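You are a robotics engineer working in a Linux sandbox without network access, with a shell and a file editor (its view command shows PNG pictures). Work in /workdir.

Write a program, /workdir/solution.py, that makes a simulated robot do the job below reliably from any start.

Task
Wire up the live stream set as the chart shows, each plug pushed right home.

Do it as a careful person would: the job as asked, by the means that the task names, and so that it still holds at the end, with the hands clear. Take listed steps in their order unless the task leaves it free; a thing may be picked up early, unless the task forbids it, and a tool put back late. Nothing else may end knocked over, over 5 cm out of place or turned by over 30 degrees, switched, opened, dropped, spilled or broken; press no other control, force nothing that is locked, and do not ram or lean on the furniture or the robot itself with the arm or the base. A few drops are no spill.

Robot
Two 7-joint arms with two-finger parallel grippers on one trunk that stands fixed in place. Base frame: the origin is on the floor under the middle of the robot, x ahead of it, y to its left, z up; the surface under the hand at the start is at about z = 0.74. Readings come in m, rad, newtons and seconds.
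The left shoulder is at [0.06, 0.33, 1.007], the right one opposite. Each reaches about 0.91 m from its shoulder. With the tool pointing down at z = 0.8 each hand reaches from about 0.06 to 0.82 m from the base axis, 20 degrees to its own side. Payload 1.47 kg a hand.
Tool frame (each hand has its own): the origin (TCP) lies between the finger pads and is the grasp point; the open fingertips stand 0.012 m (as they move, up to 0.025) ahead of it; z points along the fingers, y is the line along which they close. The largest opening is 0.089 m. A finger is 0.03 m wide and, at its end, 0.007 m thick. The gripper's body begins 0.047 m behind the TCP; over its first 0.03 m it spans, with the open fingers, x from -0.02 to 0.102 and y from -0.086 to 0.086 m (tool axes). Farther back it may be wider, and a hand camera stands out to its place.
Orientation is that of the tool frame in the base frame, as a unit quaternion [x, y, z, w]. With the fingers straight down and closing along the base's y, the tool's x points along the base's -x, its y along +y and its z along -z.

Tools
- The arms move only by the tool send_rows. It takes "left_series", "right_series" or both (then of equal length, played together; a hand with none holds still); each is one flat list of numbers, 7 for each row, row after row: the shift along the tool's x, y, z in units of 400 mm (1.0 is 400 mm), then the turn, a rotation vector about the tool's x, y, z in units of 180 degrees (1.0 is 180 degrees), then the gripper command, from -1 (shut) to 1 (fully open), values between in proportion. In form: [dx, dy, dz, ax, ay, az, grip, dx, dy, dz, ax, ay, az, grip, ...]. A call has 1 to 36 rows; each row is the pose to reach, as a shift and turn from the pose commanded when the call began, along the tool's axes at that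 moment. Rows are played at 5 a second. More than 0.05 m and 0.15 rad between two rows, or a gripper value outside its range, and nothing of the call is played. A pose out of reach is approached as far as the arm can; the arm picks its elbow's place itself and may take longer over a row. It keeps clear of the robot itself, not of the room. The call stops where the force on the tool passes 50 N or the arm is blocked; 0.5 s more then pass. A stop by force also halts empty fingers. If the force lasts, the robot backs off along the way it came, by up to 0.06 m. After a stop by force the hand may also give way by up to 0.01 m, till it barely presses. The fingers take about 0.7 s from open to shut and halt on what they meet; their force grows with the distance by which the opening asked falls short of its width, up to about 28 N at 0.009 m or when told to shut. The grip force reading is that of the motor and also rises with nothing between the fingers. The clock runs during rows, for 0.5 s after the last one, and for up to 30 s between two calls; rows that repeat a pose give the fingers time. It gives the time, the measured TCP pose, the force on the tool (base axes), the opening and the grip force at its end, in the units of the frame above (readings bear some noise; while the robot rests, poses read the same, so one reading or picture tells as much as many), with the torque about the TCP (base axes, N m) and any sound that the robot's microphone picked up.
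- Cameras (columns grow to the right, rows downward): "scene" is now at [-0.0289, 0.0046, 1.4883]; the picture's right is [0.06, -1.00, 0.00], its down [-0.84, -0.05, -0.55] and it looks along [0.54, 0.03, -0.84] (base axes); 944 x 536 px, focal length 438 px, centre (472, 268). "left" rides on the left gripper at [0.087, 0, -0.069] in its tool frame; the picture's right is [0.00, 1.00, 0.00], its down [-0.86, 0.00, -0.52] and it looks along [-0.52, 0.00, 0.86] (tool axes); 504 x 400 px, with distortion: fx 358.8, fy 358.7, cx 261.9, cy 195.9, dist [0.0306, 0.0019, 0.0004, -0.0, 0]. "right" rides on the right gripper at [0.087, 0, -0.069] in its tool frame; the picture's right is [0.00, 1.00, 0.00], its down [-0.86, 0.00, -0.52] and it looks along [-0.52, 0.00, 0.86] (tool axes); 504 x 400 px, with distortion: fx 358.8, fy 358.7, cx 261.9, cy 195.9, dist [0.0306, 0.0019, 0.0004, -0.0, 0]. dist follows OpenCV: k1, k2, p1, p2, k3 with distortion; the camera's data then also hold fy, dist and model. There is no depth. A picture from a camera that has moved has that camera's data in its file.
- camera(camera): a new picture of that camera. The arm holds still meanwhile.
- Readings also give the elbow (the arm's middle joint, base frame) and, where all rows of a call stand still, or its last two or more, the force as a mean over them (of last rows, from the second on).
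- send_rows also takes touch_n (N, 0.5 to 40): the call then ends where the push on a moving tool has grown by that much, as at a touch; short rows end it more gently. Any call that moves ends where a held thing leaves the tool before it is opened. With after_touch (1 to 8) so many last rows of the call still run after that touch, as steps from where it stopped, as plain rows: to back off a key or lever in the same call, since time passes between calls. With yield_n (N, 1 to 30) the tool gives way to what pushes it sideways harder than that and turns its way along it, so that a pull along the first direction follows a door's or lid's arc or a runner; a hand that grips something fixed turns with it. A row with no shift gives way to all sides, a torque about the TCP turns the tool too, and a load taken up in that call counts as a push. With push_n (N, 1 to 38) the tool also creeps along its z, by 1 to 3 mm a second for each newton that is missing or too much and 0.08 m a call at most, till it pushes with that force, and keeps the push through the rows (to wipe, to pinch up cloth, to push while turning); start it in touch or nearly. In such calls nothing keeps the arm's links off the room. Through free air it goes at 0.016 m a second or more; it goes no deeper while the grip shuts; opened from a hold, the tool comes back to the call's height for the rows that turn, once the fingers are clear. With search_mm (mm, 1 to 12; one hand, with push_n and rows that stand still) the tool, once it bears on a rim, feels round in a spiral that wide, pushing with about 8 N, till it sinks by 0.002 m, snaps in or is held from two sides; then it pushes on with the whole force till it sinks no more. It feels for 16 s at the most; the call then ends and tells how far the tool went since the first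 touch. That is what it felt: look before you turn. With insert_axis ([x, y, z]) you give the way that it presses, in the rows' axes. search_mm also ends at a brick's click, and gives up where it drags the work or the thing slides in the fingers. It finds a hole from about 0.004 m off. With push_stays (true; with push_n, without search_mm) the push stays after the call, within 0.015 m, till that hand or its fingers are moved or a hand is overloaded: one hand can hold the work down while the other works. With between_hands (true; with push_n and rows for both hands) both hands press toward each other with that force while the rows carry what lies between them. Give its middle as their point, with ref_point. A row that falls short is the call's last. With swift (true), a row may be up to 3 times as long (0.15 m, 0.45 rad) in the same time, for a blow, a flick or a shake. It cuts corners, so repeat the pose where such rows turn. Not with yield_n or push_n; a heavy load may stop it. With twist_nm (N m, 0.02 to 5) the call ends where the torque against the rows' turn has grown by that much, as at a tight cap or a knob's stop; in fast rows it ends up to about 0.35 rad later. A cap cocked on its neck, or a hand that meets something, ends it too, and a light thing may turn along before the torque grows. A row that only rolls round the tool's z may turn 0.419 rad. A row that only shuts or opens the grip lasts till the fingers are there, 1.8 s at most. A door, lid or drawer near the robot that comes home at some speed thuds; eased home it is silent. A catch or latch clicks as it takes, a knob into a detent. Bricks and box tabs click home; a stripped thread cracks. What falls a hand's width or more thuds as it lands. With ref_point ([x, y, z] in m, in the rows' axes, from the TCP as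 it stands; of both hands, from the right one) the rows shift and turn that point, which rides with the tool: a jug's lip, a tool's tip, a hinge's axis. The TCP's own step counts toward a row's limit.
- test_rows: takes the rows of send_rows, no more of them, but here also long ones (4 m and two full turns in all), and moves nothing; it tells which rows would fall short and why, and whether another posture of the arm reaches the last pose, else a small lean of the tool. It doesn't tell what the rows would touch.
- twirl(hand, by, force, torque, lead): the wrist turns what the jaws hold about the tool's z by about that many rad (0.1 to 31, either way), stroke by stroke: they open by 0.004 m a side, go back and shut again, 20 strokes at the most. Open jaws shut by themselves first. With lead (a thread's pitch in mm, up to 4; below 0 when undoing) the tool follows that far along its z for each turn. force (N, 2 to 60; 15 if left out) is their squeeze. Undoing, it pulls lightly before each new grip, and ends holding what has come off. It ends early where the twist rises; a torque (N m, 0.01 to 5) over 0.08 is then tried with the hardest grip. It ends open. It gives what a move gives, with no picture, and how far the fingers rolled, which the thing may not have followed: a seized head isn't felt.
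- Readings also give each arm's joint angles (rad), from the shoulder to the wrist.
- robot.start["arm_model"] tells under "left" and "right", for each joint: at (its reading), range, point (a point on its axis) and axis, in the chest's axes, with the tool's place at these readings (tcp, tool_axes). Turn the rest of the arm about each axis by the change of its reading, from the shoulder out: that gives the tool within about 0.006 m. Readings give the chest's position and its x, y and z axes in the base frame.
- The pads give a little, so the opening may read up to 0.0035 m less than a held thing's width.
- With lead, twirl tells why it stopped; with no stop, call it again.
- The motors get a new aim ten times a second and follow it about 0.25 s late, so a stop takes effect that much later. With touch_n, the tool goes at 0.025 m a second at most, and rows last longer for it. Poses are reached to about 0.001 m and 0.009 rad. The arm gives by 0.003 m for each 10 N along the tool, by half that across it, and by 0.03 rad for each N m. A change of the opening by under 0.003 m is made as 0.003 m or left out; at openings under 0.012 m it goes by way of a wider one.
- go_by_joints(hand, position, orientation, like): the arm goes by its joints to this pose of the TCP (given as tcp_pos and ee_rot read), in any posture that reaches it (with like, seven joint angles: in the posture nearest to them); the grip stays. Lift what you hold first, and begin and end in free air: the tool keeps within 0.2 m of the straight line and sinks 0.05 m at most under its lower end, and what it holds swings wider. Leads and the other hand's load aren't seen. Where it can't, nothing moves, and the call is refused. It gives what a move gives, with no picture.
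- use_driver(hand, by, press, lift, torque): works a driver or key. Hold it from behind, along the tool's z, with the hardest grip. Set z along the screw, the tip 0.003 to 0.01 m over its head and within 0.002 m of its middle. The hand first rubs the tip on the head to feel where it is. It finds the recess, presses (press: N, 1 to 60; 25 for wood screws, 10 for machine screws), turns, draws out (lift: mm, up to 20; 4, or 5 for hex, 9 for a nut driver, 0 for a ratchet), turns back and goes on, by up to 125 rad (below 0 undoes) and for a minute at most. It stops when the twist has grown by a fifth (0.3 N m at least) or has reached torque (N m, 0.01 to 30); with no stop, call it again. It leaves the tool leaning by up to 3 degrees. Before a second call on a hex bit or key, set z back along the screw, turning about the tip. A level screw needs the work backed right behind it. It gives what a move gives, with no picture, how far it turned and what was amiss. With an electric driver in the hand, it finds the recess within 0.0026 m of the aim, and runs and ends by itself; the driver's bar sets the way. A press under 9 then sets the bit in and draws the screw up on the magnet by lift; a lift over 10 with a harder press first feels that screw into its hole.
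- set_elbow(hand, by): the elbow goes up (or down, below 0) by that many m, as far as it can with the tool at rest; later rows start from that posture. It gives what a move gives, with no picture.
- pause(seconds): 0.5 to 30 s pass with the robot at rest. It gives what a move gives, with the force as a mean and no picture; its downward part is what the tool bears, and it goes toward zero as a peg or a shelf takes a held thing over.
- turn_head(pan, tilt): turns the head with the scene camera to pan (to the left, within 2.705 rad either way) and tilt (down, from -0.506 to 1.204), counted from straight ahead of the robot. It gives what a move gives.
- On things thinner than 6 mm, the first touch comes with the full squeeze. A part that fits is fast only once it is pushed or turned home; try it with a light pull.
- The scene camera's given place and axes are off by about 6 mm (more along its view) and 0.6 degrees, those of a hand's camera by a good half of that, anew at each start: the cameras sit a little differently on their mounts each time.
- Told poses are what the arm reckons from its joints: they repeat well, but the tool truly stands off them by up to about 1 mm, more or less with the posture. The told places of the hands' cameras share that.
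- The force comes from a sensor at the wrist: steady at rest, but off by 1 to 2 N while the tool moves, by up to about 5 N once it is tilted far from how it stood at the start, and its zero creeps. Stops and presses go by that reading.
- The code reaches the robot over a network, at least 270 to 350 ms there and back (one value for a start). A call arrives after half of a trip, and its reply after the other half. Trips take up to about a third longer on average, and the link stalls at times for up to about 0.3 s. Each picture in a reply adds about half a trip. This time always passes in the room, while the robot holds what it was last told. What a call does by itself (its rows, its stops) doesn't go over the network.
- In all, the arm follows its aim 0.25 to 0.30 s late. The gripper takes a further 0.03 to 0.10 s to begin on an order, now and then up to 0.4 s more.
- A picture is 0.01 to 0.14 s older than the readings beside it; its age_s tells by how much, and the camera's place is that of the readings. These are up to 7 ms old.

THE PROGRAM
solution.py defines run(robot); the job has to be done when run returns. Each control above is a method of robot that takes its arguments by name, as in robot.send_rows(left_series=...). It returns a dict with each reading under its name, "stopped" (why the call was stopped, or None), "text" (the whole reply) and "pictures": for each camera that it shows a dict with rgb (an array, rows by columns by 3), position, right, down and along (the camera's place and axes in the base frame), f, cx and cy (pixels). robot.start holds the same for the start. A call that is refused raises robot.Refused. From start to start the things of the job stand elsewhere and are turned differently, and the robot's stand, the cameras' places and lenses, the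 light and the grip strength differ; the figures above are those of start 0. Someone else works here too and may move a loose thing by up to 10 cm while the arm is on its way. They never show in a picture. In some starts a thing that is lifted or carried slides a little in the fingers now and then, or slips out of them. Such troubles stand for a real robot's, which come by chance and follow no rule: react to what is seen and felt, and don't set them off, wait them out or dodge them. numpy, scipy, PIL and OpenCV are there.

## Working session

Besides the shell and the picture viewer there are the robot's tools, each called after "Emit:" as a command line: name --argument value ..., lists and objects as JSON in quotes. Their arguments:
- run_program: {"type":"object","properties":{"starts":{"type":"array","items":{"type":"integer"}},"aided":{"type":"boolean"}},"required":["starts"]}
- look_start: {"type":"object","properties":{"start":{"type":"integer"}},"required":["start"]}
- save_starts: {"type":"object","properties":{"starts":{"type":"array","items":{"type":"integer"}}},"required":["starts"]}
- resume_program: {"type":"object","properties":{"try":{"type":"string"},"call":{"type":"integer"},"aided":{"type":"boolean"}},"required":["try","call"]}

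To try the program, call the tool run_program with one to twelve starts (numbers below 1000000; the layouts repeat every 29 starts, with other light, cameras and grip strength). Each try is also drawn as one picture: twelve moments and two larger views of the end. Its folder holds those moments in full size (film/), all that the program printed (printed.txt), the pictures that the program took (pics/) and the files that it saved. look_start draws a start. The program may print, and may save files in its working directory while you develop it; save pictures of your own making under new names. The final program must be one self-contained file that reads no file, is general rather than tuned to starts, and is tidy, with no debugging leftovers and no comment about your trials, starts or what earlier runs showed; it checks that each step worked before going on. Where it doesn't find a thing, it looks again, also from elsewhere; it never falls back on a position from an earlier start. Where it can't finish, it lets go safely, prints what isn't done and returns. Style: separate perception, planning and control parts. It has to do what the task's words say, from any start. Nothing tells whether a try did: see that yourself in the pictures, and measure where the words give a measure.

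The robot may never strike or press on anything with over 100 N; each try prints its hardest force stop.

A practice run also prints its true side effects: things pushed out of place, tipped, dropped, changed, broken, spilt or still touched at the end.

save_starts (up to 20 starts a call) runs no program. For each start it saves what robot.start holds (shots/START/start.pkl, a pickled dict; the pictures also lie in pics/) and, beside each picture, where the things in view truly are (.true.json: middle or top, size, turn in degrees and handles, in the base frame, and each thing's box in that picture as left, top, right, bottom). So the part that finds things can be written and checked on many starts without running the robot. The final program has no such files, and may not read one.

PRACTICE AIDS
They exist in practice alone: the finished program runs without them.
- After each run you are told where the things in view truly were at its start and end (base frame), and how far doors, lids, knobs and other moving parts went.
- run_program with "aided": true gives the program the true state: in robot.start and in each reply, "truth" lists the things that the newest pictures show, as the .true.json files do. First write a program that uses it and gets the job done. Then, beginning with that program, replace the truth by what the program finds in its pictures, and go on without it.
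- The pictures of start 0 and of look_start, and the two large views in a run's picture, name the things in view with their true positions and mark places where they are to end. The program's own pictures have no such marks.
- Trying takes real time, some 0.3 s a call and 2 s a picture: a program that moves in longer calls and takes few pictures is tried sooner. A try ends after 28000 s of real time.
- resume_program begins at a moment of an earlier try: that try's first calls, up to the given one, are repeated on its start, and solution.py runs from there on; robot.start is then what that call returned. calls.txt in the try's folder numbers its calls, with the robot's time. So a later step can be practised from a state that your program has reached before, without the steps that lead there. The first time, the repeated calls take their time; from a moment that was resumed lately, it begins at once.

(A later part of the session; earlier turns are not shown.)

```bash
cd /workdir && sed -n 1,420p src/p5_control.py
```

```text
# =============================================================================
# Control
# =============================================================================

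TOOL_IN_HAND = Pose(np.zeros(3), np.diag([-1.0, 1.0, -1.0]))
ROW_UNITS = np.array([0.4] * 3 + [np.pi] * 3)
MAX_ROWS = 36
REST_POSTURE = (-0.1, -0.7, -0.4, 2.55, -0.3, 1.3, -2.2)     # joint angles at the parking place
REACHING_POSTURE = (0.0, 0.4, 0.4, 2.0, -0.15, 1.0, -2.0)    # and with the elbow up and forward
STEADYING_FORCE = 22.0
HOME_GAP = 0.7 * MM          # a plug that is seen nearer than this is home
LOOSENED_GAP = 2.2 * MM      # one that was felt to be home counts as home up to this
MAX_SETBACKS = 12            # for one plug
FAIR_SHOVE = 0.012           # a device that has been pushed farther than this is drawn back, and then held
MAX_SHOVE = 0.040            # and one that has gone this far all the same is left alone


class Setback(Exception):
    """A step didn't work out, and the plug has to be taken up anew."""


class Arm:
    """One arm with its gripper and camera."""

    def __init__(self, robot, name):
        self.robot, self.name = robot, name
        self.snapped = False         # whether a plug was heard to snap home
        self.read(robot.start)
        self.aim, self.asked_opening, self.free_force = self.pose, MAX_OPENING, self.force
        self.camera_fix = Pose(np.zeros(3), np.eye(3))
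        self.white, self.view = None, None

    @property
    def load(self):
        """The force with which the hand pushes."""
        return self.free_force - self.force

    def listen(self, reply):
        self.snapped |= "snap" in str(reply.get("heard"))

    def read(self, reply):
        axes = Rotation.from_quat(reply[self.name + "_ee_rot"]).as_matrix()
        self.pose = Pose(np.array(reply[self.name + "_tcp_pos"]), axes) @ TOOL_IN_HAND
        self.force = np.array(reply[self.name + "_contact_force"])
        self.opening = reply[self.name + "_width"]
        self.joints = np.array(reply[self.name + "_joint angles"])
        self.listen(reply)

    def series(self, poses):
        start, grip = self.aim @ TOOL_IN_HAND, 2 * self.asked_opening / MAX_OPENING - 1
        rows = [np.r_[start.change_to(pose @ TOOL_IN_HAND) / ROW_UNITS, grip] for pose in poses]
        return {self.name + "_series": np.concatenate(rows).tolist()}

    def can_reach(self, poses):
        path = interpolate(self.name, [self.aim, *poses], 0.5, 1.5)
        verdict = self.robot.test_rows(**self.series(path))
        trace("      test", self.name, mm(poses[-1].pos), deg(hand_angles(self.name, poses[-1])), verdict["text"][:200])
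        return "every row is in reach" in verdict

    def play(self, poses, **options):
        """Send poses as rows. Returns why the arm was stopped, or None."""
        while poses:
            within = [np.linalg.norm(self.aim.change_to(pose)[3:]) < 2.6 for pose in poses[:MAX_ROWS]]
            count = (within + [False]).index(False)
            reply = self.robot.send_rows(**self.series(poses[:count]), **options)
            self.read(reply)
            trace_reply(self, poses[count - 1], reply)
            if reply["stopped"]:
                self.aim = self.pose
                return reply["stopped"]
            fell_short = "out of reach" in reply["text"]
            self.aim, poses = self.pose if fell_short else poses[count - 1], poses[count:]
        return None

    def move(self, *waypoints, step=0.04, opening=None, settle=1):
        """Go through waypoints in free air. The next move is reckoned from where this one really ends."""
        if opening is not None:
            self.asked_opening = opening
        path = interpolate(self.name, [self.aim, *waypoints], step)
        stopped = self.play(path + path[-1:] * settle)
        if stopped:
            raise Setback(f"the {self.name} hand was stopped: {stopped}")
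        self.aim, self.free_force = self.pose, self.force

    def swing_to(self, pose, posture):
        """Go to a pose by the joints, to get there in about this posture. Where that is refused, stay."""
        tool = pose @ TOOL_IN_HAND
        with suppress(self.robot.Refused):
            self.read(self.robot.go_by_joints(hand=self.name, position=tool.pos.tolist(), like=list(posture),
                                              orientation=Rotation.from_matrix(tool.axes).as_quat().tolist()))
        self.aim = self.pose
        trace("      swung", self.name, mm(self.pose.pos), mm(self.pose.pos - pose.pos), self.joints)

    def mend_posture(self):
        """At the parking place: unwind the shoulder, if it has come round toward where its joints end."""
        if abs(self.joints - REST_POSTURE)[[0, 2]].max() > 0.6:
            self.swing_to(self.aim, REST_POSTURE)

    def feel_through(self, *waypoints, force, step=4 * MM):
        """Go slowly through waypoints, until the hand meets that force. Tells whether it did."""
        return self.play(interpolate(self.name, [self.aim, *waypoints], step), touch_n=force) is not None

    def grip(self, opening):
        self.asked_opening = opening
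        self.play([self.aim] * 3)

    def shift_for(self, force):
        """The change of aim that makes the hand push with this force on what it touches."""
        return arm_give(self.name, self.pose.pos) @ (force - self.load)

    def press_down(self, force):
        """Build up a downward force on what the hand touches. Tells whether that bears it."""
        start = self.pose.pos
        for _ in range(10):
            shift = self.shift_for(-1.15 * force * UP) * [0.4, 0.4, 1.0]      # propped up, the arm is stiffer sideways
            shift *= min(6 * MM / np.linalg.norm(shift), 1.0)
            if self.play(interpolate(self.name, [self.aim, self.aim.shifted(shift)], 2 * MM)):
                return False
            if np.linalg.norm(self.pose.pos - start) > 8 * MM:
                return False
            if -self.load[2] > force:
                break
        return True

    def relax(self):
        """Stop pushing."""
        if np.linalg.norm(self.load) > 3:
            self.play(interpolate(self.name, [self.aim, self.pose], 3 * MM))

    def picture(self):
        reply = self.robot.camera(camera=self.name)
        self.listen(reply)
        return reply["pictures"][self.name]

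    def look(self):
        picture = self.picture()
        self.view = View(picture, told_camera_pose(picture) @ self.camera_fix, self.white)
        self.view.hide_fingers(self.pose @ TOOL_IN_HAND, self.opening)
        trace_view(self.name, self.view, self)
        return self.view

    def calibrate(self):
        """Find how the camera sits on the hand, by looking at the fingers against the table."""
        for x, y in ((0.40, 0.30), (0.43, 0.20), (0.39, 0.38)):
            shots = []
            for opening in (MAX_OPENING, 0.04):
                self.move(level_hand([x, y * SIDE[self.name], 0.83]), opening=opening, settle=4)
                shots.append((self.picture(), self.opening))
            self.white = table_white(shots[0][0])
            told = (self.pose @ TOOL_IN_HAND).inverse() @ told_camera_pose(shots[-1][0])
            mount = calibrate_mount(shots, told)
            trace("calibrate", self.name, mount and mm(mount.pos - told.pos), self.white)
            if mount is not None:
                self.camera_fix = told.inverse() @ mount
                return


class Job:
    """The wiring job, with what is known of the set so far."""

    def __init__(self, robot):
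        self.robot = robot
        self.arms = {name: Arm(robot, name) for name in HANDS}
        self.devices = {}
        self.gaps = {}               # for each plug that is in its socket, how far it is from home
        self.felt_home = set()       # the links whose plugs have snapped in, or have stood the hardest push
        self.loosened = set()        # the links whose plugs were home once, and may not snap again
        self.swapped = set()         # the links at which the hands change parts, as the helping one found no hold
        self.setbacks, self.regrips = Counter(), Counter()
        self.shoved = Counter()      # for each device, how far it has been pushed back
        self.doubts = []             # plugs at which something went wrong
        self.scene_fix = np.zeros(6)
        self.scene = None

    @property
    def obstacles(self):
        return list(self.devices.values())

    def neighbours(self, link):
        return [device for name, device in self.devices.items() if name != link.device]

    def seat(self, link):
        return self.devices[link.device].seat(link.label)

    def seated(self, link):
        return Plug(link.lead, link.kind, self.seat(link))

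    def anchor(self, link):
        return self.seated(link.mate) if link.mate in self.gaps else None

    def empty_links(self, lead):
        return [link for link in CHART if link.lead == lead and link not in self.gaps]

    def unfinished(self):
        return [link for link in CHART if link not in self.felt_home and self.gaps.get(link, np.inf) >= HOME_GAP]

    def other(self, arm):
        return next(other for other in self.arms.values() if other is not arm)

    # ---- Getting about

    def park(self, arm):
        goal = parking_pose(arm.name)
        if np.linalg.norm(arm.pose.pos - goal.pos) > 0.02:
            arm.move(*route(arm.name, arm.aim, goal, self.obstacles), opening=MAX_OPENING, settle=0)
            arm.mend_posture()

    def travel(self, arm, goal, *beyond, **options):
        self.park(self.other(arm))
        arm.move(*route(arm.name, arm.aim, goal, self.obstacles), *beyond, **options)

    def in_reach(self, arm, poses):
        self.park(self.other(arm))
        return arm.can_reach(poses)

    def let_go(self, arm):
        arm.relax()
        arm.grip(min(max(arm.opening + 0.012, 0.02), MAX_OPENING))
        arm.move(raised(arm.aim), step=0.02, settle=0)

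    def withdraw(self, arm):
        """Leave the wiring slowly, and shed a cord that is felt to hang on the fingers."""
        start = arm.aim
        for twist in (0.0, 0.7, 1.4):
            turned = kept_clear(Pose(start.pos, turn(start.yaw + twist * SIDE[arm.name])), self.obstacles)
            arm.move(turned, opening=MAX_OPENING, settle=4)
            if not arm.feel_through(turned.shifted([min(0.36 - turned.pos[0], 0.0), 0.0, 0.15]), force=4, step=0.02):
                return
            arm.move(turned, opening=0.04)

    # ---- Looking round

    def look_from(self, arm, pose):
        self.travel(arm, pose, opening=MAX_OPENING)
        return arm.look()

    def look_at_scene(self):
        for arm in self.arms.values():
            self.park(arm)
        picture = self.robot.camera(camera="scene")["pictures"]["scene"]
        self.scene = View(picture, told_camera_pose(picture).nudged(self.scene_fix), table_white(picture))
        trace_view("scene", self.scene, None)

    def overviews(self):
        """Views of the table: first the head's of all of it, then the hands' piece by piece."""
        yield self.scene
        for y in (0.40, 0.14, -0.14, -0.40):
            yield self.look_from(self.arms[hand_for((0.0, y))], level_hand([0.40, y, 0.97]))

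    def measure(self, rough, nearest=0.06):
        """Take a near look at a device. Tells whether it was found."""
        middle = rough.front_point(0.0, 0.0)
        for distance, left in ((nearest, 0.0), (nearest + 0.02, 0.04), (nearest + 0.02, -0.04)):
            pose = front_look_pose(middle, rough.yaw / 2, distance, self.obstacles).ahead(0.0, left, 0.01)
            device = measure_device(self.look_from(self.arms[hand_for(middle)], pose), rough, 0.04)
            trace("device", rough.kind.name, dev(rough), dev(device))
            if device is not None:
                self.devices[device.kind.name] = device
                return True
        return False

    def survey(self, names):
        """Find these devices, wherever they stand now."""
        missing = set(names)
        for view in self.overviews():
            rough = {name: device for name, device in find_devices(view).items() if name in missing}
            self.devices.update(rough)
            missing -= {name for name, device in rough.items() if self.measure(device)}
            if view is self.scene and len(rough) == len(DEVICES) and not missing:
                self.scene_fix += scene_correction(view, rough, self.devices)
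                trace("scene fix", mm(self.scene_fix[:3]), deg(self.scene_fix[3:]))
            if not missing:
                return
        raise Setback("not found: " + ", ".join(sorted(missing)))

    def look_round(self):
        """Take a new picture of the whole table, and find again any device that has been moved."""
        before = self.scene
        self.look_at_scene()
        lost = [device.kind.name for device in self.obstacles
                if has_moved(before, self.scene, device) and not self.measure(device, nearest=0.11)]
        if lost:
            self.survey(lost)

    # ---- Choosing a plug

    def loose_plugs(self, view, lead):
        """The plugs of a lead that a view shows outside the sockets, by the link that each is to make."""
        links = self.empty_links(lead)
        matches = find_plugs(view, lead, {link.kind for link in links}, (0.50, 0.0), (0.26, 0.66), 2 * MM)
        matches.sort(key=lambda match: 0.1 * self.doubt(match[1]) - match[0])
        trace("  loose", lead, [(round(score, 2), plug.kind.name, mm(plug.middle[:2]), deg(plug.pose.yaw)) for score, plug in matches[:len(links) + 1]])
        return pair_up(links, [plug for score, plug in matches if score > 0.55], self.devices)

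    def doubt(self, plug):
        return sum(other.lead == plug.lead and np.linalg.norm(other.middle - plug.middle) < 0.02
                   for other in self.doubts)

    def reluctance(self, link, loose, view):
        """Why not to take a plug next: it has given trouble, it is hemmed in, or its cord would hinder others."""
        mate = link.mate
        buried = burying(self.seated(link), loose.get(mate, self.seated(mate)), loose.values())
        out_of_turn = 0.0 if mate in self.gaps else 0.5 if CHART.index(link) < CHART.index(mate) else 1.2
        hemmed_in = min(crowding(view, loose[link]) / 0.04, 1.0)
        errands = [(plug, self.seat(other)) for other, plug in loose.items()]
        fence = fencing(self.seated(link), self.seated(mate), errands) * (5.0 if mate in self.gaps else 1.0)
        trace("  rank", link, "buried %.2f" % buried, "hemmed %.2f" % hemmed_in, "fence", fence)
        trouble = 3 * (self.setbacks[link] // 2)
        return trouble + 4 * hemmed_in + 2 * buried + fence + out_of_turn + 0.02 * CHART.index(link)

    def hide_known(self, view):
        """Hide the devices and the plugs in them, but not the empty sockets, from which a plug may hang."""
        for device in self.obstacles:
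            view.hide_device(device, 4 * MM)
        for link in set(CHART) - set(self.gaps):
            view.hide(self.seated(link).corners(0.012), hidden=False)
        for link, gap in self.gaps.items():
            view.hide(self.seated(link).at(self.seat(link).ahead(-gap)).corners(4 * MM))

    def choose_plug(self, links):
        """The loose plug to go on with, and its link."""
        self.look_round()
        for view in self.overviews():
            self.hide_known(view)
            loose = {link: plug for lead in sorted({link.lead for link in links})
                     for link, plug in self.loose_plugs(view, lead) if link in links}
            if loose:
                link = min(loose, key=lambda link: self.reluctance(link, loose, view))
                return link, loose[link]
        raise Setback("no loose plug is in sight")

    # ---- Picking it up

    def look_about(self, arm, place, offsets):
        return [self.look_from(arm, plug_look_pose(place, offset, self.obstacles)) for offset in offsets]

    def examine(self, arm, rough):
        """Look at a plug from three sides. Returns the views, the plug, and whether they agree on how it lies."""
        kinds = {link.kind for link in self.empty_links(rough.lead)}
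        views = self.look_about(arm, rough.middle, PLUG_LOOKS[:1])
        near = [plug for _, plug in find_plugs(views[0], rough.lead, kinds, rough.middle, (0.02, 0.02), 1 * MM)
                if np.linalg.norm(plug.middle - rough.middle) < 0.03]
        if not near:
            raise Setback("the plug isn't where it was seen")
        views += self.look_about(arm, near[0].middle, PLUG_LOOKS[1:])
        plug = measure_plug(views, near[0], kinds)
        trace("  examined", plug and (plug.kind.name, mm(plug.middle), deg(plug.pose.yaw), "rough off", mm(rough.middle - plug.middle)))
        return views, plug or near[0], plug is not None

    def arms_for(self, link):
        """Both arms, the better for this socket first. A flat plug's hand has to leave the other room on the device."""
        outward = 0.0 if link.kind.is_round else -2 * DEVICES[link.device].socket(link.label).offset
        first = self.arms[hand_for(self.seat(link).ahead(0.0, outward).pos)]
        return (self.other(first), first) if link in self.swapped else (first, self.other(first))

    def plan_firm_grasp(self, link, plug, cords):
        """An arm and a grasp with which a plug can be taken and pushed home, or None."""
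        seat = self.seat(link)
        for arm, lean in product(self.arms_for(link), LEANS):
            for grasp in firm_grasps(plug, cords, self.obstacles, lean):
                if self.in_reach(arm, [raised(grasp.pose), grasp.pose, raised(grasp.hand_at(seat)),
                                       *map(grasp.hand_at, rocked_poses(link.kind, seat))]):
                    return arm, grasp
        return None

    def plan_laying_out(self, link, plug, cords, unclear):
        """An arm, a grasp and a place with which a plug can be moved to where it is easier to take, or None.

        If it is unclear how the plug lies, it is taken by its cord and set down aslant, to fall on a broad side.
        """
        slant = 35 * DEG if unclear and not link.kind.is_round else 0.0
        for grasp in loose_grasps(plug, cords, self.obstacles, by_cord=unclear):
            places = resting_places(self.scene, plug, grasp, self.seat(link), self.obstacles, self.anchor(link))
            for place, arm in product(places[:9:4], self.arms_for(link)):
                place = place.rolled(-slant * SIDE[arm.name])
                goal = over_table(grasp.hand_at(place))
                if clearance(goal, 0.03, self.obstacles) > 5 * MM and self.in_reach(arm, [grasp.pose, goal]):
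                    return arm, grasp, place
        return None

    def close_on(self, arm, grasp):
        self.travel(arm, grasp.pose.ahead(0.0, 0.0, 0.025), opening=grasp.opening, settle=2)
        if np.linalg.norm(grasp.pose.to_inner(arm.pose.pos)[:2]) > 5 * MM:
            raise Setback("the hand doesn't get there")
        arm.feel_through(grasp.pose, force=6)
        if arm.pose.pos[2] - grasp.pose.pos[2] > 2 * MM:
            raise Setback("the fingers came down on something")
        arm.grip(0.0)
        trace("  width", mm(arm.opening), "z", mm(arm.pose.pos[2] - grasp.pose.pos[2]))
        if arm.opening < 1 * MM:
            raise Setback("the fingers shut on nothing")

    def pick_up(self, arm, plug, grasp):
        """Take a plug firmly. Returns the grasp as it has turned out."""
        self.close_on(arm, grasp)
        if abs(arm.opening - plug.kind.width) > 1 * MM:
            raise Setback("the fingers didn't shut on the plug alone")
        expected = (arm.pose @ grasp.hold).shifted(UP * (grasp.pose.pos[2] - arm.pose.pos[2]))
        held = measure_held(arm.look(), plug.at(expected), 0.3)
        if held is None:
            raise Setback("the plug isn't seen between the fingers")
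        return replace(grasp, hold=arm.pose.inverse() @ held.pose)

    def draw_out(self, arm, plug):
        arm.move(drawn_out(arm.aim, plug, self.obstacles), step=0.015, settle=0)

    def put_down(self, arm, grasp, place):
        goal = over_table(grasp.hand_at(place))
        self.travel(arm, goal.shifted(0.015 * UP), step=0.025)
        arm.feel_through(goal, force=4)
        self.let_go(arm)

    def lay_out(self, arm, link, plug, views, unclear):
        """Move a plug that can't be taken firmly as it lies: by its body if that is free, else by its cord."""
        cords = cord_tops(views, plug, 0.06)
        plan = self.plan_laying_out(link, plug, cords, unclear)
        if plan is None or not plan[1].free:
            views = views + self.look_about(arm, plug.pose.to_outer([-0.12, 0.0, 0.0]), PLUG_LOOKS)
            cords = cord_tops(views, plug, 0.2)
            plan = self.plan_laying_out(link, plug, cords, unclear)
```

```bash
cd /workdir && sed -n 420,1000p src/p5_control.py
```

```text
            plan = self.plan_laying_out(link, plug, cords, unclear)
        if plan is None:
            raise Setback("no hand can take the plug")
        arm, grasp, place = plan
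        trace_grasp(link, arm, plug, grasp, place, cords)
        self.close_on(arm, grasp)
        if abs(grasp.hold.pos[0]) < 0.12:
            self.draw_out(arm, plug)
        self.put_down(arm, grasp, place)

    # ---- Plugging it in

    def sight_socket(self, arm, link, grasp):
        """Carry the plug to its socket, and measure the device from beside it, where the fingers hide little."""
        for left in (0.05, -0.05, 0.07):
            before = self.seat(link).ahead(-link.kind.pin_length - 0.02, left * SIDE[arm.name])
            self.travel(arm, kept_clear(raised(grasp.hand_at(before)), self.obstacles), step=0.03)
            view, known = arm.look(), self.devices[link.device]
            device = measure_device(view, known, 0.11)
            trace("  sight", dev(known), dev(device))
            if device is not None:
                self.devices[link.device] = device
                if np.hypot(device.x - known.x, device.y - known.y) < 0.015:
                    return view
        raise Setback("the socket isn't where it was seen")

    def check_hold(self, arm, link, grasp, view):
        expected = self.seated(link).at(arm.pose @ grasp.hold)
        held = measure_held(view, expected, 2.0)
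        if held is None or abs(arm.opening - link.kind.width) > 1 * MM:
            raise Setback("the plug has slipped")
        slid, tipped = np.linalg.norm(held.middle - expected.middle), expected.pose.change_to(held.pose)[4]
        if slid > 3 * MM or abs(tipped) > 7 * DEG:
            raise Setback("the plug has slid in the fingers")

    def felt_gap(self, arm, link, grasp):
        return -self.seat(link).to_inner((arm.pose @ grasp.hold).pos)[0]

    def watch_gap(self, arm, link, grasp, earlier_gap):
        """Look how far the held plug is from home. A device that can't be made out is taken to have given way."""
        known, earlier, view = self.devices[link.device], arm.view, arm.look()
        ahead, leftward, _ = self.seat(link).to_inner((arm.pose @ grasp.hold).pos)
        device = (track_front(earlier, view, known, link.label, leftward)
                  or refine_front(view, known, (4 * MM, 2.5 * MM), 1 * DEG)[0]
                  or known.moved(max(earlier_gap + ahead, 0.0), 0.0))
        self.devices[link.device] = device
        self.shoved[link.device] += known.frame.to_inner(device.frame.pos)[0]
        felt = self.felt_gap(arm, link, grasp)
        seen = measure_gap(view, self.seated(link), felt, 0.2)
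        trace("  watch creep", mm(self.shoved[link.device]), dev(device), "felt", mm(felt), "seen", seen and mm(seen), "snap", arm.snapped)
        return felt if seen is None else seen

    def push(self, arm, link, grasp, effort, force, advance, swings):
        seat = self.seat(link)
        crept = seat.pos[2] - (arm.pose @ grasp.hold).pos[2]      # a plug that is borne down on creeps up the pads
        grasp = replace(grasp, hold=grasp.hold.shifted(crept * UP))
        load = arm.shift_for(force * seat.axes[:, 0] - effort.bearing_on(link.kind) * UP)
        poses = stroke(link.kind, arm.aim @ grasp.hold, load, advance, swings, effort.rocking)
        if arm.play([grasp.hand_at(pose) for pose in poses]):
            raise Setback("the push was stopped")

    def work_in(self, arm, link, grasp, effort, gap):
        """Rock and push the held plug on till it snaps home or sticks, or something gives way. Returns the gap left."""
        start, lowest, level = self.seat(link).pos, arm.pose.pos[2] - max(effort.creep, 3 * MM), 0
        progress = 4 * MM if link.kind.is_round and effort is GENTLE else 1 * MM
        for _ in range(10):
            advance = np.clip(progress, 0.0, max(gap, 0.0)) + 0.8 * MM
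            self.push(arm, link, grasp, effort, effort.forces[level], advance, 3)
            if arm.snapped:
                self.push(arm, link, grasp, effort, min(np.linalg.norm(arm.load), effort.forces[0]), 0.8 * MM, 1)
            before, gap = gap, self.watch_gap(arm, link, grasp, gap)
            progress = before - gap
            level += progress < 0.5 * MM
            gave_way = np.linalg.norm(self.seat(link).pos - start) > effort.creep or arm.pose.pos[2] < lowest
            if arm.snapped or level == len(effort.forces) or gave_way or gap < -2.5 * MM:
                break
        if arm.snapped or (effort is STEADIED and level == len(effort.forces) and gap < 1.5 * MM):
            self.felt_home.add(link)
        return gap

    def steadying_plans(self, arm, link, grasp, gap):
        """How far to roll the held plug away from the other hand, and the way on which that can get onto the device."""
        helper, device = self.other(arm), self.devices[link.device]
        for roll in np.array((0.45, 0.25, 0.0) if link.kind.is_round else (0.0,)) * SIDE[helper.name]:
            home = self.seat(link).rolled(roll)
            pushed = (home.ahead(-gap), *rocked_poses(link.kind, home, STEADIED.rocking))
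            poses = [grasp.hand_at(pose) for pose in pushed]
            room = min(clearance(pose, link.kind.width, self.neighbours(link)) for pose in poses)
            if roll == 0 or (room > 5 * MM and arm.can_reach(poses)):
                taken = np.vstack([pose.to_outer(hand_points(link.kind.width)) for pose in poses])
                ways = steadying_ways(helper.name, helper.aim, device, link.label, self.obstacles, taken)
                for way in islice(ways, 20):
                    if helper.can_reach([*interpolate(helper.name, way, 0.08, 0.25), way[-1].shifted(-0.015 * UP)]):
                        trace_hold(link, helper, device, roll, way[-1], taken)
                        yield roll, way

    def roll_plug(self, arm, grasp, angle):
        if angle:
            plug = arm.aim @ grasp.hold
            arm.play([grasp.hand_at(plug.rolled(part)) for part in np.linspace(0.0, angle, 6)])

    def steady(self, helper, way):
        """Set a hand's shut fingers on a device and press it onto the table. Tells whether that worked."""
        _, ready, beside, hover, pose = way
        helper.move(ready, opening=0.0, settle=2)
        touched = helper.feel_through(beside, hover, force=8, step=0.02)
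        if touched or np.linalg.norm(helper.pose.pos - hover.pos) > 4 * MM:
            return False
        helper.free_force = helper.force
        helper.feel_through(pose.shifted(-8 * MM * UP), force=4)
        trace("  steady touch", mm(helper.pose.pos - pose.pos))
        return abs(helper.pose.pos[2] - pose.pos[2]) < 6 * MM and helper.press_down(STEADYING_FORCE)

    def leave_device(self, helper, way):
        """Go back along a way, from the place on it that the hand is nearest to."""
        helper.relax()
        nearest = min(range(len(way) - 1), key=lambda index: np.linalg.norm(way[index].pos - helper.pose.pos))
        helper.move(way[nearest], step=0.01, settle=0)
        if nearest:
            helper.move(*way[nearest - 1::-1], step=0.03, settle=0)

    def work_steadied(self, arm, link, grasp, gap):
        """Push the held plug on while the other hand holds its device. Returns the gap left, or None if it can't."""
        helper = self.other(arm)
        helper.swing_to(waiting_pose(helper.name, self.devices[link.device], self.obstacles), REACHING_POSTURE)
        for roll, way in islice(self.steadying_plans(arm, link, grasp, gap), 3):
            self.roll_plug(arm, grasp, roll)
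            try:
                if self.steady(helper, way):
                    return self.work_in(arm, link, grasp, STEADIED, gap)
            finally:
                arm.relax()
                self.leave_device(helper, way)
                self.roll_plug(arm, grasp, -roll)
        return None

    def haul_back(self, arm, link, grasp, gap):
        """Draw a device back to its place by the held plug, for as long as that sticks in it. Returns the gap."""
        widest = gap + 1.5 * MM
        arm.relax()
        for _ in range(int(self.shoved[link.device] / (3 * MM))):
            arm.play(interpolate(arm.name, [arm.aim, arm.aim.shifted(-3 * MM * self.seat(link).axes[:, 0])], 1 * MM))
            gap = self.watch_gap(arm, link, grasp, gap)
            if gap > widest or np.linalg.norm(arm.load) > 9:
                break
        arm.relax()
        return gap

    def work_home(self, arm, link, grasp):
        """Push the held plug home, if need be while the other hand holds its device. Returns the gap that is left."""
        gap = self.work_in(arm, link, grasp, GENTLE, self.felt_gap(arm, link, grasp))
        if link in self.felt_home or not has_entered(link.kind, gap) or (link in self.loosened and gap < 0.3 * MM):
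            return gap
        binds = False                # a new grip frees a round plug that binds sooner than force does
        if self.shoved[link.device] > FAIR_SHOVE:
            trace("  HAUL")
            gap = self.haul_back(arm, link, grasp, gap)
        else:
            trace("  DOWN")
            gap = self.work_in(arm, link, grasp, BEARING_DOWN, gap)
            binds = link.kind.is_round and stays_in(link.kind, gap)
        if link in self.felt_home or (binds and self.regrips[link] % 2 == 0):
            return gap
        arm.relax()
        grasp = replace(grasp, hold=arm.pose.inverse() @ self.seat(link).ahead(-gap))
        left = self.work_steadied(arm, link, grasp, gap)
        self.park(self.other(arm))
        if left is None:
            trace("  UNSTEADIED")
            self.swapped ^= {link}
            return gap if binds else self.work_in(arm, link, grasp, UNSTEADIED, gap)
        return left

    def draw_back(self, arm, link, grasp):
        """Draw the held plug clear of its socket. Tells whether it came, and wasn't held fast there."""
        arm.relax()
        back = link.kind.pin_length + 13 * MM - self.felt_gap(arm, link, grasp)
        return back <= 0 or not arm.feel_through(arm.aim.shifted(-back * self.seat(link).axes[:, 0]), force=5)

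    def plug_in(self, arm, link, grasp):
        kind, sighted = link.kind, None
        for offset in AIM_OFFSETS:
            way = []
            if sighted is None or np.linalg.norm(self.seat(link).pos - sighted) > 2 * MM:
                self.check_hold(arm, link, grasp, self.sight_socket(arm, link, grasp))
                sighted = self.seat(link).pos
                way.append(raised(grasp.hand_at(self.seat(link).ahead(-kind.pin_length - 13 * MM))))
            far, near, close, home = (grasp.hand_at(self.seat(link).ahead(-gap, *offset))
                                      for gap in (*(kind.pin_length + np.array([13, 6, 3]) * MM), 0.0))
            arm.move(*way, far, near, step=0.02, settle=2)
            self.check_hold(arm, link, grasp, arm.look())
            arm.snapped = False
            arm.feel_through(close, home, force=6)
            if abs(arm.opening - kind.width) > 1.5 * MM:
                raise Setback("the plug has slipped")
            gap = self.felt_gap(arm, link, grasp)
            trace("  touch", mm(offset), "depth", mm(kind.pin_length - gap), "at", mm(self.seat(link).to_inner((arm.pose @ grasp.hold).pos)))
            if has_entered(kind, gap) or kind is USB_C:
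                gap = self.work_home(arm, link, grasp)
            if link in self.felt_home or stays_in(kind, gap) or not self.draw_back(arm, link, grasp):
                self.gaps[link] = 0.0 if link in self.felt_home else max(gap, HOME_GAP)
                self.let_go(arm)
                return
        raise Setback("the plug doesn't find the socket")

    def lay_aside(self, arm, link, grasp):
        """Put a plug that is still in the fingers back on the table, unless it sticks in its socket."""
        if arm.opening < 6 * MM:
            return
        if self.draw_back(arm, link, grasp):
            anchor = self.anchor(link)
            places = resting_places(self.scene, self.seated(link), grasp, self.seat(link), self.obstacles, anchor)
            self.put_down(arm, grasp, places[0] if places else grasp.pose @ grasp.hold)
        else:
            self.gaps[link] = max(self.felt_gap(arm, link, grasp), HOME_GAP)

    def connect(self, link, rough):
        """Take a loose plug to its socket."""
        looker = self.arms[hand_for(self.seat(link).pos + rough.middle)]
        views, plug, measured = self.examine(looker, rough)
        if plug.kind is not link.kind:
            link = next(other for other in self.empty_links(link.lead) if other.kind is plug.kind)
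        cords, unclear = cord_tops(views, plug, 0.06), not measured or self.doubt(rough) % 3 == 2
        plan = None if unclear else self.plan_firm_grasp(link, plug, cords)
        if plan is None:
            self.lay_out(looker, link, plug, views, unclear)
            raise Setback("the plug had to be laid out first")
        arm, grasp = plan
        trace_grasp(link, arm, plug, grasp, None, cords)
        grasp = self.pick_up(arm, plug, grasp)
        if would_hook(plug, cords):
            trace("  WOULD HOOK")
            self.draw_out(arm, plug)
        try:
            self.plug_in(arm, link, grasp)
        except Setback:
            self.lay_aside(arm, link, grasp)
            raise

    # ---- Checking

    def inspect(self, link):
        """Look how far a plug is in its socket, and note it."""
        for distance, left in ((0.03, 0.0), (0.04, 0.04), (0.04, -0.04)):
            seat = self.seat(link)
            pose = front_look_pose(seat.ahead(0.0, left).pos, seat.yaw, distance, self.obstacles)
            view = self.look_from(self.arms[hand_for(seat.pos)], pose)
            device = measure_device(view, self.devices[link.device], 0.03)
            trace("inspect", link, dev(self.devices[link.device]), dev(device))
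            if device is None:
                continue
            self.devices[link.device] = device
            gaps = (measure_gap(view, self.seated(link), expected, 0.38)
                    for expected in (self.gaps[link], *np.arange(0.0, link.kind.pin_length, 4 * MM)))
            gap = next((gap for gap in gaps if gap is not None), None)
            if gap is not None:
                self.gaps[link] = max(gap, 0.0)
                if gap > LOOSENED_GAP and link in self.felt_home:
                    self.felt_home.remove(link)
                    self.loosened.add(link)
                return
        if device is None:
            raise Setback("the socket can't be seen")
        del self.gaps[link]
        self.felt_home.discard(link)

    def plan_socket_grasp(self, link):
        """An arm and a grasp for a plug in its socket. The more the wrist leans back, the more room it leaves."""
        seat = self.seat(link)
        for arm, lean in product(self.arms_for(link), LEANS[::-1]):
            grasp = socket_grasp(link.kind, seat.ahead(-self.gaps[link]), lean)
            if self.in_reach(arm, [raised(grasp.pose), *map(grasp.hand_at, rocked_poses(link.kind, seat))]):
                return arm, grasp
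        raise Setback("no hand reaches the socket")

    def press_again(self, link):
        """Grip a plug that is partly in its socket, and work it home."""
        self.inspect(link)
        if link not in self.gaps or self.shoved[link.device] > MAX_SHOVE:
            return
        if self.gaps[link] < HOME_GAP and self.regrips[link] > 1:
            return
        self.regrips[link] += 1
        arm, grasp = self.plan_socket_grasp(link)
        self.close_on(arm, grasp)
        arm.snapped = False
        arm.look()
        self.gaps[link] = max(self.work_home(arm, link, grasp), HOME_GAP)
        self.let_go(arm)

    # ---- The whole job

    def attempt(self, links, action, *arguments):
        """Do a step for some links and return its result. After a setback, count it and free the hands."""
        try:
            return action(*arguments)
        except (Setback, self.robot.Refused) as setback:
            trace("SETBACK", [str(link) for link in links], setback)
            self.setbacks.update(links)
            self.free_hands()
        return None

    def free_hands(self):
        for arm in self.arms.values():
            if arm.pose.pos[2] < TRAVEL_Z - 5 * MM or arm.asked_opening == 0.0:
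                self.let_go(arm)
            if arm.asked_opening < MAX_OPENING:
                self.withdraw(arm)

    def step(self, links):
        """Bring one of these links nearer to being made."""
        started = [link for link in links if link in self.gaps]
        if started:
            self.setbacks[started[0]] += 2
            self.attempt([], self.press_again, started[0])
            return
        choice = self.attempt(links, self.choose_plug, links)
        if choice is not None:
            link, plug = choice
            trace("NEXT", link)
            self.attempt([link], self.connect, link, plug)
            self.doubts.append(plug)

    def prepare(self):
        self.robot.turn_head(pan=0.0, tilt=0.9)
        for arm in self.arms.values():
            arm.move(level_hand([0.38, 0.30 * SIDE[arm.name], 0.98]), settle=0)
        for arm in self.arms.values():
            arm.calibrate()
        self.look_at_scene()
        self.survey(DEVICES)

    def stand_clear(self):
        self.free_hands()
        for arm in self.arms.values():
            self.park(arm)

    def do(self):
        self.prepare()
        checked = False
        while True:
            links = [link for link in self.unfinished() if self.setbacks[link] < MAX_SETBACKS]
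            if links:
                self.step(links)
                checked = False
            elif checked:
                return
            else:
                self.attempt([], self.look_round)
                for link in sorted(self.gaps, key=lambda link: -self.seat(link).pos[1]):
                    self.attempt([link], self.inspect, link)
                checked = True


def run(robot):
    job = Job(robot)
    for stage in (job.do, job.stand_clear):
        try:
            stage()
        except (Setback, robot.Refused) as trouble:
            print("Stopped:", trouble)
    for link in job.unfinished():
        print("Not done:", link)
```

```bash
cd /workdir && sed -n 118,135p src/p4_planning.py; cat src/p3_plugs.py
```

```text
    return course


def burying(first, second, loose):
    """About how many loose plugs of other leads the cord between two plugs would come to cover."""
    course = cord_course(first, second)
    distances = [np.linalg.norm((course - plug.middle)[:, :2], axis=1).min() for plug in loose if plug.lead != first.lead]
    return float(np.exp(-(np.array(distances) / 0.028) ** 2).sum())


def fencing(first, second, errands):
    """How badly the cord between two plugs would hinder others by hanging taut across them, from 0 to 1.

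    The errands are pairs of a loose plug and the seat that it belongs in. It is worst for one that has to get out.
    """
    right, left = sorted((first.pose.pos[1], second.pose.pos[1]))
    fenced = [0.5 if right < seat.pos[1] < left else 1.0 for plug, seat in errands
              if plug.lead != first.lead and right - 0.03 < plug.middle[1] < left + 0.03]
# =============================================================================
# Perception: leads and plugs
# =============================================================================

@dataclass(frozen=True, eq=False)
class Plug:
    lead: str
    kind: PlugKind
    pose: Pose

    @property
    def middle(self):
        return self.pose.to_outer([-self.kind.length / 2, 0.0, 0.0])

    @property
    def tail(self):
        return self.pose.to_outer([-self.kind.length - SLEEVE_LENGTH, 0.0, 0.0])

    def at(self, pose):
        return Plug(self.lead, self.kind, pose)

    def corners(self, margin):
        """The corners of a box about its body and sleeve."""
        kind = self.kind
        half = np.array([kind.width, kind.height]) / 2 + margin
        return self.pose.to_outer(box_corners((-kind.length - SLEEVE_LENGTH, margin), *zip(-half, half)))


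@lru_cache(maxsize=None)
def plug_pattern(kind, yaw, step):
    """Weights for a plug seen from above, centred on its body: positive on it, negative around it."""
    local = table_grid((0, 0), [kind.length / 2 + 20 * MM] * 2, step, 0.0) @ turn(yaw)
    along, across = local[..., 0], abs(local[..., 1])
    beside, beyond = across - kind.width / 2, abs(along) - kind.length / 2
    body = (beside < -0.5 * MM) & (beyond < -0.5 * MM)
    tail = (along < 0) & (beyond > 0) & (beyond < 18 * MM)
    parts = ((body, 0.42), (tail & (across < 1.6 * MM), 0.08),
             ((beyond < 0) & (beside > 1.5 * MM) & (beside < 5 * MM), -0.22),
             (tail & (beyond > 4 * MM) & (across > 5 * MM) & (across < 9 * MM), -0.12),
             ((along > 0) & (beyond > 4 * MM) & (beyond < 14 * MM) & (across < 5 * MM), -0.16))
    return sum(part * weight / part.sum() for part, weight in parts).astype(np.float32)


def search_plugs(view, lead, kind, middle, reach, step):
    """Plugs of one lead and kind that lie within reach of a place: (score, plug). A clear plug scores near 1."""
    grid = table_grid(middle, np.add(reach, 0.03), step, TABLE_Z + kind.height / 2)
    own = np.clip(view.sample(view.cover[lead], grid) / 0.3 - 1, -1, 1)
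    others = view.sample(view.any_lead(but=lead), grid)
    known = (view.sample(view.unhidden, grid) > 0.5) & ((others < 0.3) | (own > 0))
    signs = np.where(known, own, -0.2).astype(np.float32)
    yaws = np.arange(-180, 180, 10) * DEG
    scores = np.array([cv2.filter2D(signs, -1, plug_pattern(kind, yaw, step)) for yaw in yaws])
    best = scores.max(axis=0)
    found = []
    while best.max() > 0.4 and len(found) < 4:
        place = np.unravel_index(best.argmax(), best.shape)
        around = scores[(slice(None), *place)]
        index = around.argmax()
        yaw = yaws[index] + 10 * DEG * peak_offset(around.take([index - 1, index, index + 1], mode="wrap"))
        found.append((float(best[place]), Plug(lead, kind, Pose(grid[place], turn(yaw)).ahead(kind.length / 2))))
        for taken in (grid[place], grid[place] - 0.015 * heading(yaw)):
            best[np.linalg.norm(grid - taken, axis=-1) < 0.018] = 0
    return found


def find_plugs(view, lead, kinds, middle, reach, step):
    """The plugs of a lead that lie within reach of a place, each as the kind that suits it best; best first."""
    matches = [match for kind in kinds for match in search_plugs(view, lead, kind, middle, reach, step)]
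    distinct = []
    for score, plug in sorted(matches, key=lambda match: -match[0]):
        if all(np.linalg.norm(plug.middle - other.middle) > 0.02 for _, other in distinct):
            distinct.append((score, plug))
    return distinct


def crowding(view, plug):
    """The share of the room for the fingers at a plug that other leads take up."""
    room = plug.pose.to_outer(table_grid((-0.018, 0.0), (0.019, plug.kind.width / 2 + 0.011), 1.5 * MM, 0.0))
    return float(np.mean(view.sample(view.any_lead(but=plug.lead), room) > 0.25))


@lru_cache(maxsize=None)
def plug_parts(kind):
    """The body and the sleeve as convex shapes: (corners, radius of the rounding about them)."""
    angles = np.arange(24) * np.pi / 12

    def ring(x, radius):
        return np.c_[np.full(24, x), radius * np.cos(angles), radius * np.sin(angles)]

    ends = (-kind.rounding, kind.rounding - kind.length)
    half_width, half_height = kind.width / 2 - kind.rounding, kind.height / 2 - kind.rounding
    if kind.is_round:
        body = np.vstack([ring(x, half_width) for x in ends])
    else:
        body = np.array([(x, y * half_width, z * half_height) for x in ends for y in (-1, 1) for z in (-1, 1)])
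    sleeve = np.vstack([ring(-kind.length, SLEEVE_RADII[0]), ring(-kind.length - SLEEVE_LENGTH, SLEEVE_RADII[1])])
    return (body, kind.rounding), (sleeve, 0.0)


def plug_outline(view, kind, pose):
    """Points along a plug's outline: their place in the plug, the way out in the picture, and the rounding in pixels."""
    points, outward, rounding = [], [], []
    for corners, radius in plug_parts(kind):
        pixels = view.project(pose.to_outer(corners)).astype(np.float32)
        hull = cv2.convexHull(pixels, returnPoints=False).ravel()
        for a, b in zip(hull, np.roll(hull, -1)):
            side = pixels[b] - pixels[a]
            count = int(np.clip(np.linalg.norm(side) / 3, 1, 12))
            points += [corners[a] + (corners[b] - corners[a]) * (i + 0.5) / count for i in range(count)]
            outward += [unit(np.array([side[1], -side[0]]))] * count
            rounding += [radius] * count
    depth = view.pose.to_inner(pose.to_outer(points))[:, 2]
    return np.array(points), np.array(outward), np.array(rounding) * view.focal[0] / depth


def fit_plug(views, plug, spread_mm, spread_deg, reaches=(8, 4, 2.5)):
    """A plug as its outline in some views places it, and the share of the outline that fits in the worst.

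    The spreads tell how far it may be from where it is expected, along and about its own axes.
    """
    lead, kind, expected = plug.lead, plug.kind, plug.pose
    change = np.zeros(7)                 # the last unknown is how much blur swells the outline
    spread = np.r_[np.multiply(spread_mm, MM), np.multiply(spread_deg, DEG), 0.3]
    for reach in reaches:
        pose, traced = expected.nudged(change[:6]), []
        for view in views:
            points, outward, rounding = plug_outline(view, kind, pose)
            pixels = view.project(pose.to_outer(points)) + rounding[:, None] * outward
            edges, rise = find_edges(-cv2.GaussianBlur(view.tint[lead], (0, 0), 0.7), pixels, outward, reach)
            inside, outside = (read_pixels(view.cover[lead], edges + side * outward) for side in (-2.5, 3))
            clear = view.sees(edges, 4) & (rise > 0.01) & (inside > 0.5) & (outside < 0.5)
            traced.append((view, points[clear], outward[clear],
                           edges[clear] - (rounding[:, None] * outward)[clear], len(points)))

        def misses_by_view(trial):
            pose = expected.nudged(trial[:6])
            return [((view.project(pose.to_outer(points)) - edges) * outward).sum(axis=1) + trial[6]
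                    for view, points, outward, edges, _ in traced]
        change = robust_fit(lambda trial: np.concatenate(misses_by_view(trial)), change, spread, noise=reach / 5)
    fitting = min(np.sum(abs(misses) < 1.0) / count for misses, (*_, count) in zip(misses_by_view(change), traced))
    return plug.at(expected.nudged(change[:6])), fitting


def measure_plug(views, rough, kinds):
    """A loose plug from some near views, or None. One that nearly lies flat is taken to do so."""
    fits = []
    for kind in kinds:
        flat = Pose(np.r_[rough.middle[:2], TABLE_Z + kind.height / 2], turn(rough.pose.yaw)).ahead(kind.length / 2)
        lying, _ = fit_plug(views, Plug(rough.lead, kind, flat), (4, 4, 0.01), (0.01, 0.01, 10))
        free, fitting = fit_plug(views, lying, (4, 4, 4), (0.01 if kind.is_round else 8, 10, 10))
        change = lying.pose.change_to(free.pose)
        trace("  measure", kind.name, round(fitting, 2), mm(free.middle - lying.middle), deg(change[3:]))
        is_flat = free.middle[2] - lying.middle[2] < 2.2 * MM and abs(change[4]) < 5.5 * DEG
        fits.append((fitting, lying if is_flat else free))
    fitting, plug = max(fits, key=lambda fit: fit[0])
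    return plug if fitting > 0.25 else None


def lead_votes(view, plug):
    """For each lead, 1 where a view shows it, -1 where it plainly isn't, and 0 where it may be hidden.

    The plug itself doesn't count as a part of its lead.
    """
    own = np.zeros(view.grey.shape, np.uint8)
    for corners, radius in plug_parts(plug.kind):
        outline = cv2.convexHull(view.project(plug.pose.to_outer(corners)).round().astype(np.int32))
        cv2.fillConvexPoly(own, outline, 1)
        cv2.polylines(own, [outline], True, 1, thickness=7 + int(4 * radius / MM))
    empty = (view.any_lead() < 0.45) & (own == 0)
    return {lead: (np.float32((cover > 0.45) & ((own == 0) | (lead != plug.lead))) - empty) * view.unhidden
            for lead, cover in view.cover.items()}


def cord_tops(views, plug, reach):
    """For each lead, points on the upper side of its cord about a plug: where the views agree that it is."""
    votes = [lead_votes(view, plug) for view in views]
    grid = table_grid(plug.middle, (reach, reach), 1 * MM, TABLE_Z)
    heights = {lead: np.zeros(grid.shape[:2]) for lead in LEAD_COLOURS}
    for height in np.arange(2, 40, 2.5) * MM:
        pixels = [np.clip(view.project(grid + height * UP), -9, 9999).astype(np.float32) for view in views]
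        for lead in LEAD_COLOURS:
            cast = np.array([cv2.remap(vote[lead], at, None, cv2.INTER_LINEAR) for vote, at in zip(votes, pixels)])
            agreed = (cast.min(axis=0) > -0.5) & ((cast > 0.5).sum(axis=0) >= (1 if height < 3 * MM else 2))
            heights[lead][agreed] = height
    return {lead: (grid + top[..., None] * UP)[top > 0] for lead, top in heights.items()}


def follow_cord(plug, tops):
    """Poses along a plug's own cord, each pointing toward the plug, for as far as the cord is seen."""
    place, way, lost = plug.tail, -heading(plug.pose.yaw), 0
    seen = [place]
    while lost < 4 and len(seen) < 22:
        ahead = place + 9 * MM * way
        near = tops[np.linalg.norm((tops - ahead)[:, :2], axis=1) < 7 * MM]
        lost = 0 if len(near) > 15 else lost + 1
        if not lost:
            ahead = near.mean(axis=0)
            way = unit(way + unit((ahead - place) * [1, 1, 0]))
            seen.append(ahead)
        place = ahead
    return [Pose(np.r_[here[:2], TABLE_Z], turn(np.arctan2(*(nearer - farther)[1::-1])))
            for nearer, here, farther in zip(seen, seen[1:], seen[2:])]


def measure_held(view, expected, pitch_spread_deg):
    """A plug between the fingers, or None. One view can't tell its height from its place, so the height is kept."""
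    plug, fitting = fit_plug([view], expected, (3, 0.3, 0.05), (0.01, pitch_spread_deg, 1))
    trace("  held", round(fitting, 2), mm(expected.pose.change_to(plug.pose)[:3]), deg(expected.pose.change_to(plug.pose)[3:]))
    return plug if fitting > 0.2 else None


def measure_gap(view, seated, expected_gap, least_fitting):
    """How far a plug in a socket is from being home, or None if too little of its outline is seen there."""
    plug, fitting = fit_plug([view], seated.at(seated.pose.ahead(-expected_gap)), (3, 1, 0.2), (1, 3, 2))
    trace("  gap fit", round(fitting, 2), mm(seated.pose.change_to(plug.pose)[:3]), deg(seated.pose.change_to(plug.pose)[3:]))
    return -seated.pose.to_inner(plug.pose.pos)[0] if fitting > least_fitting else None
```

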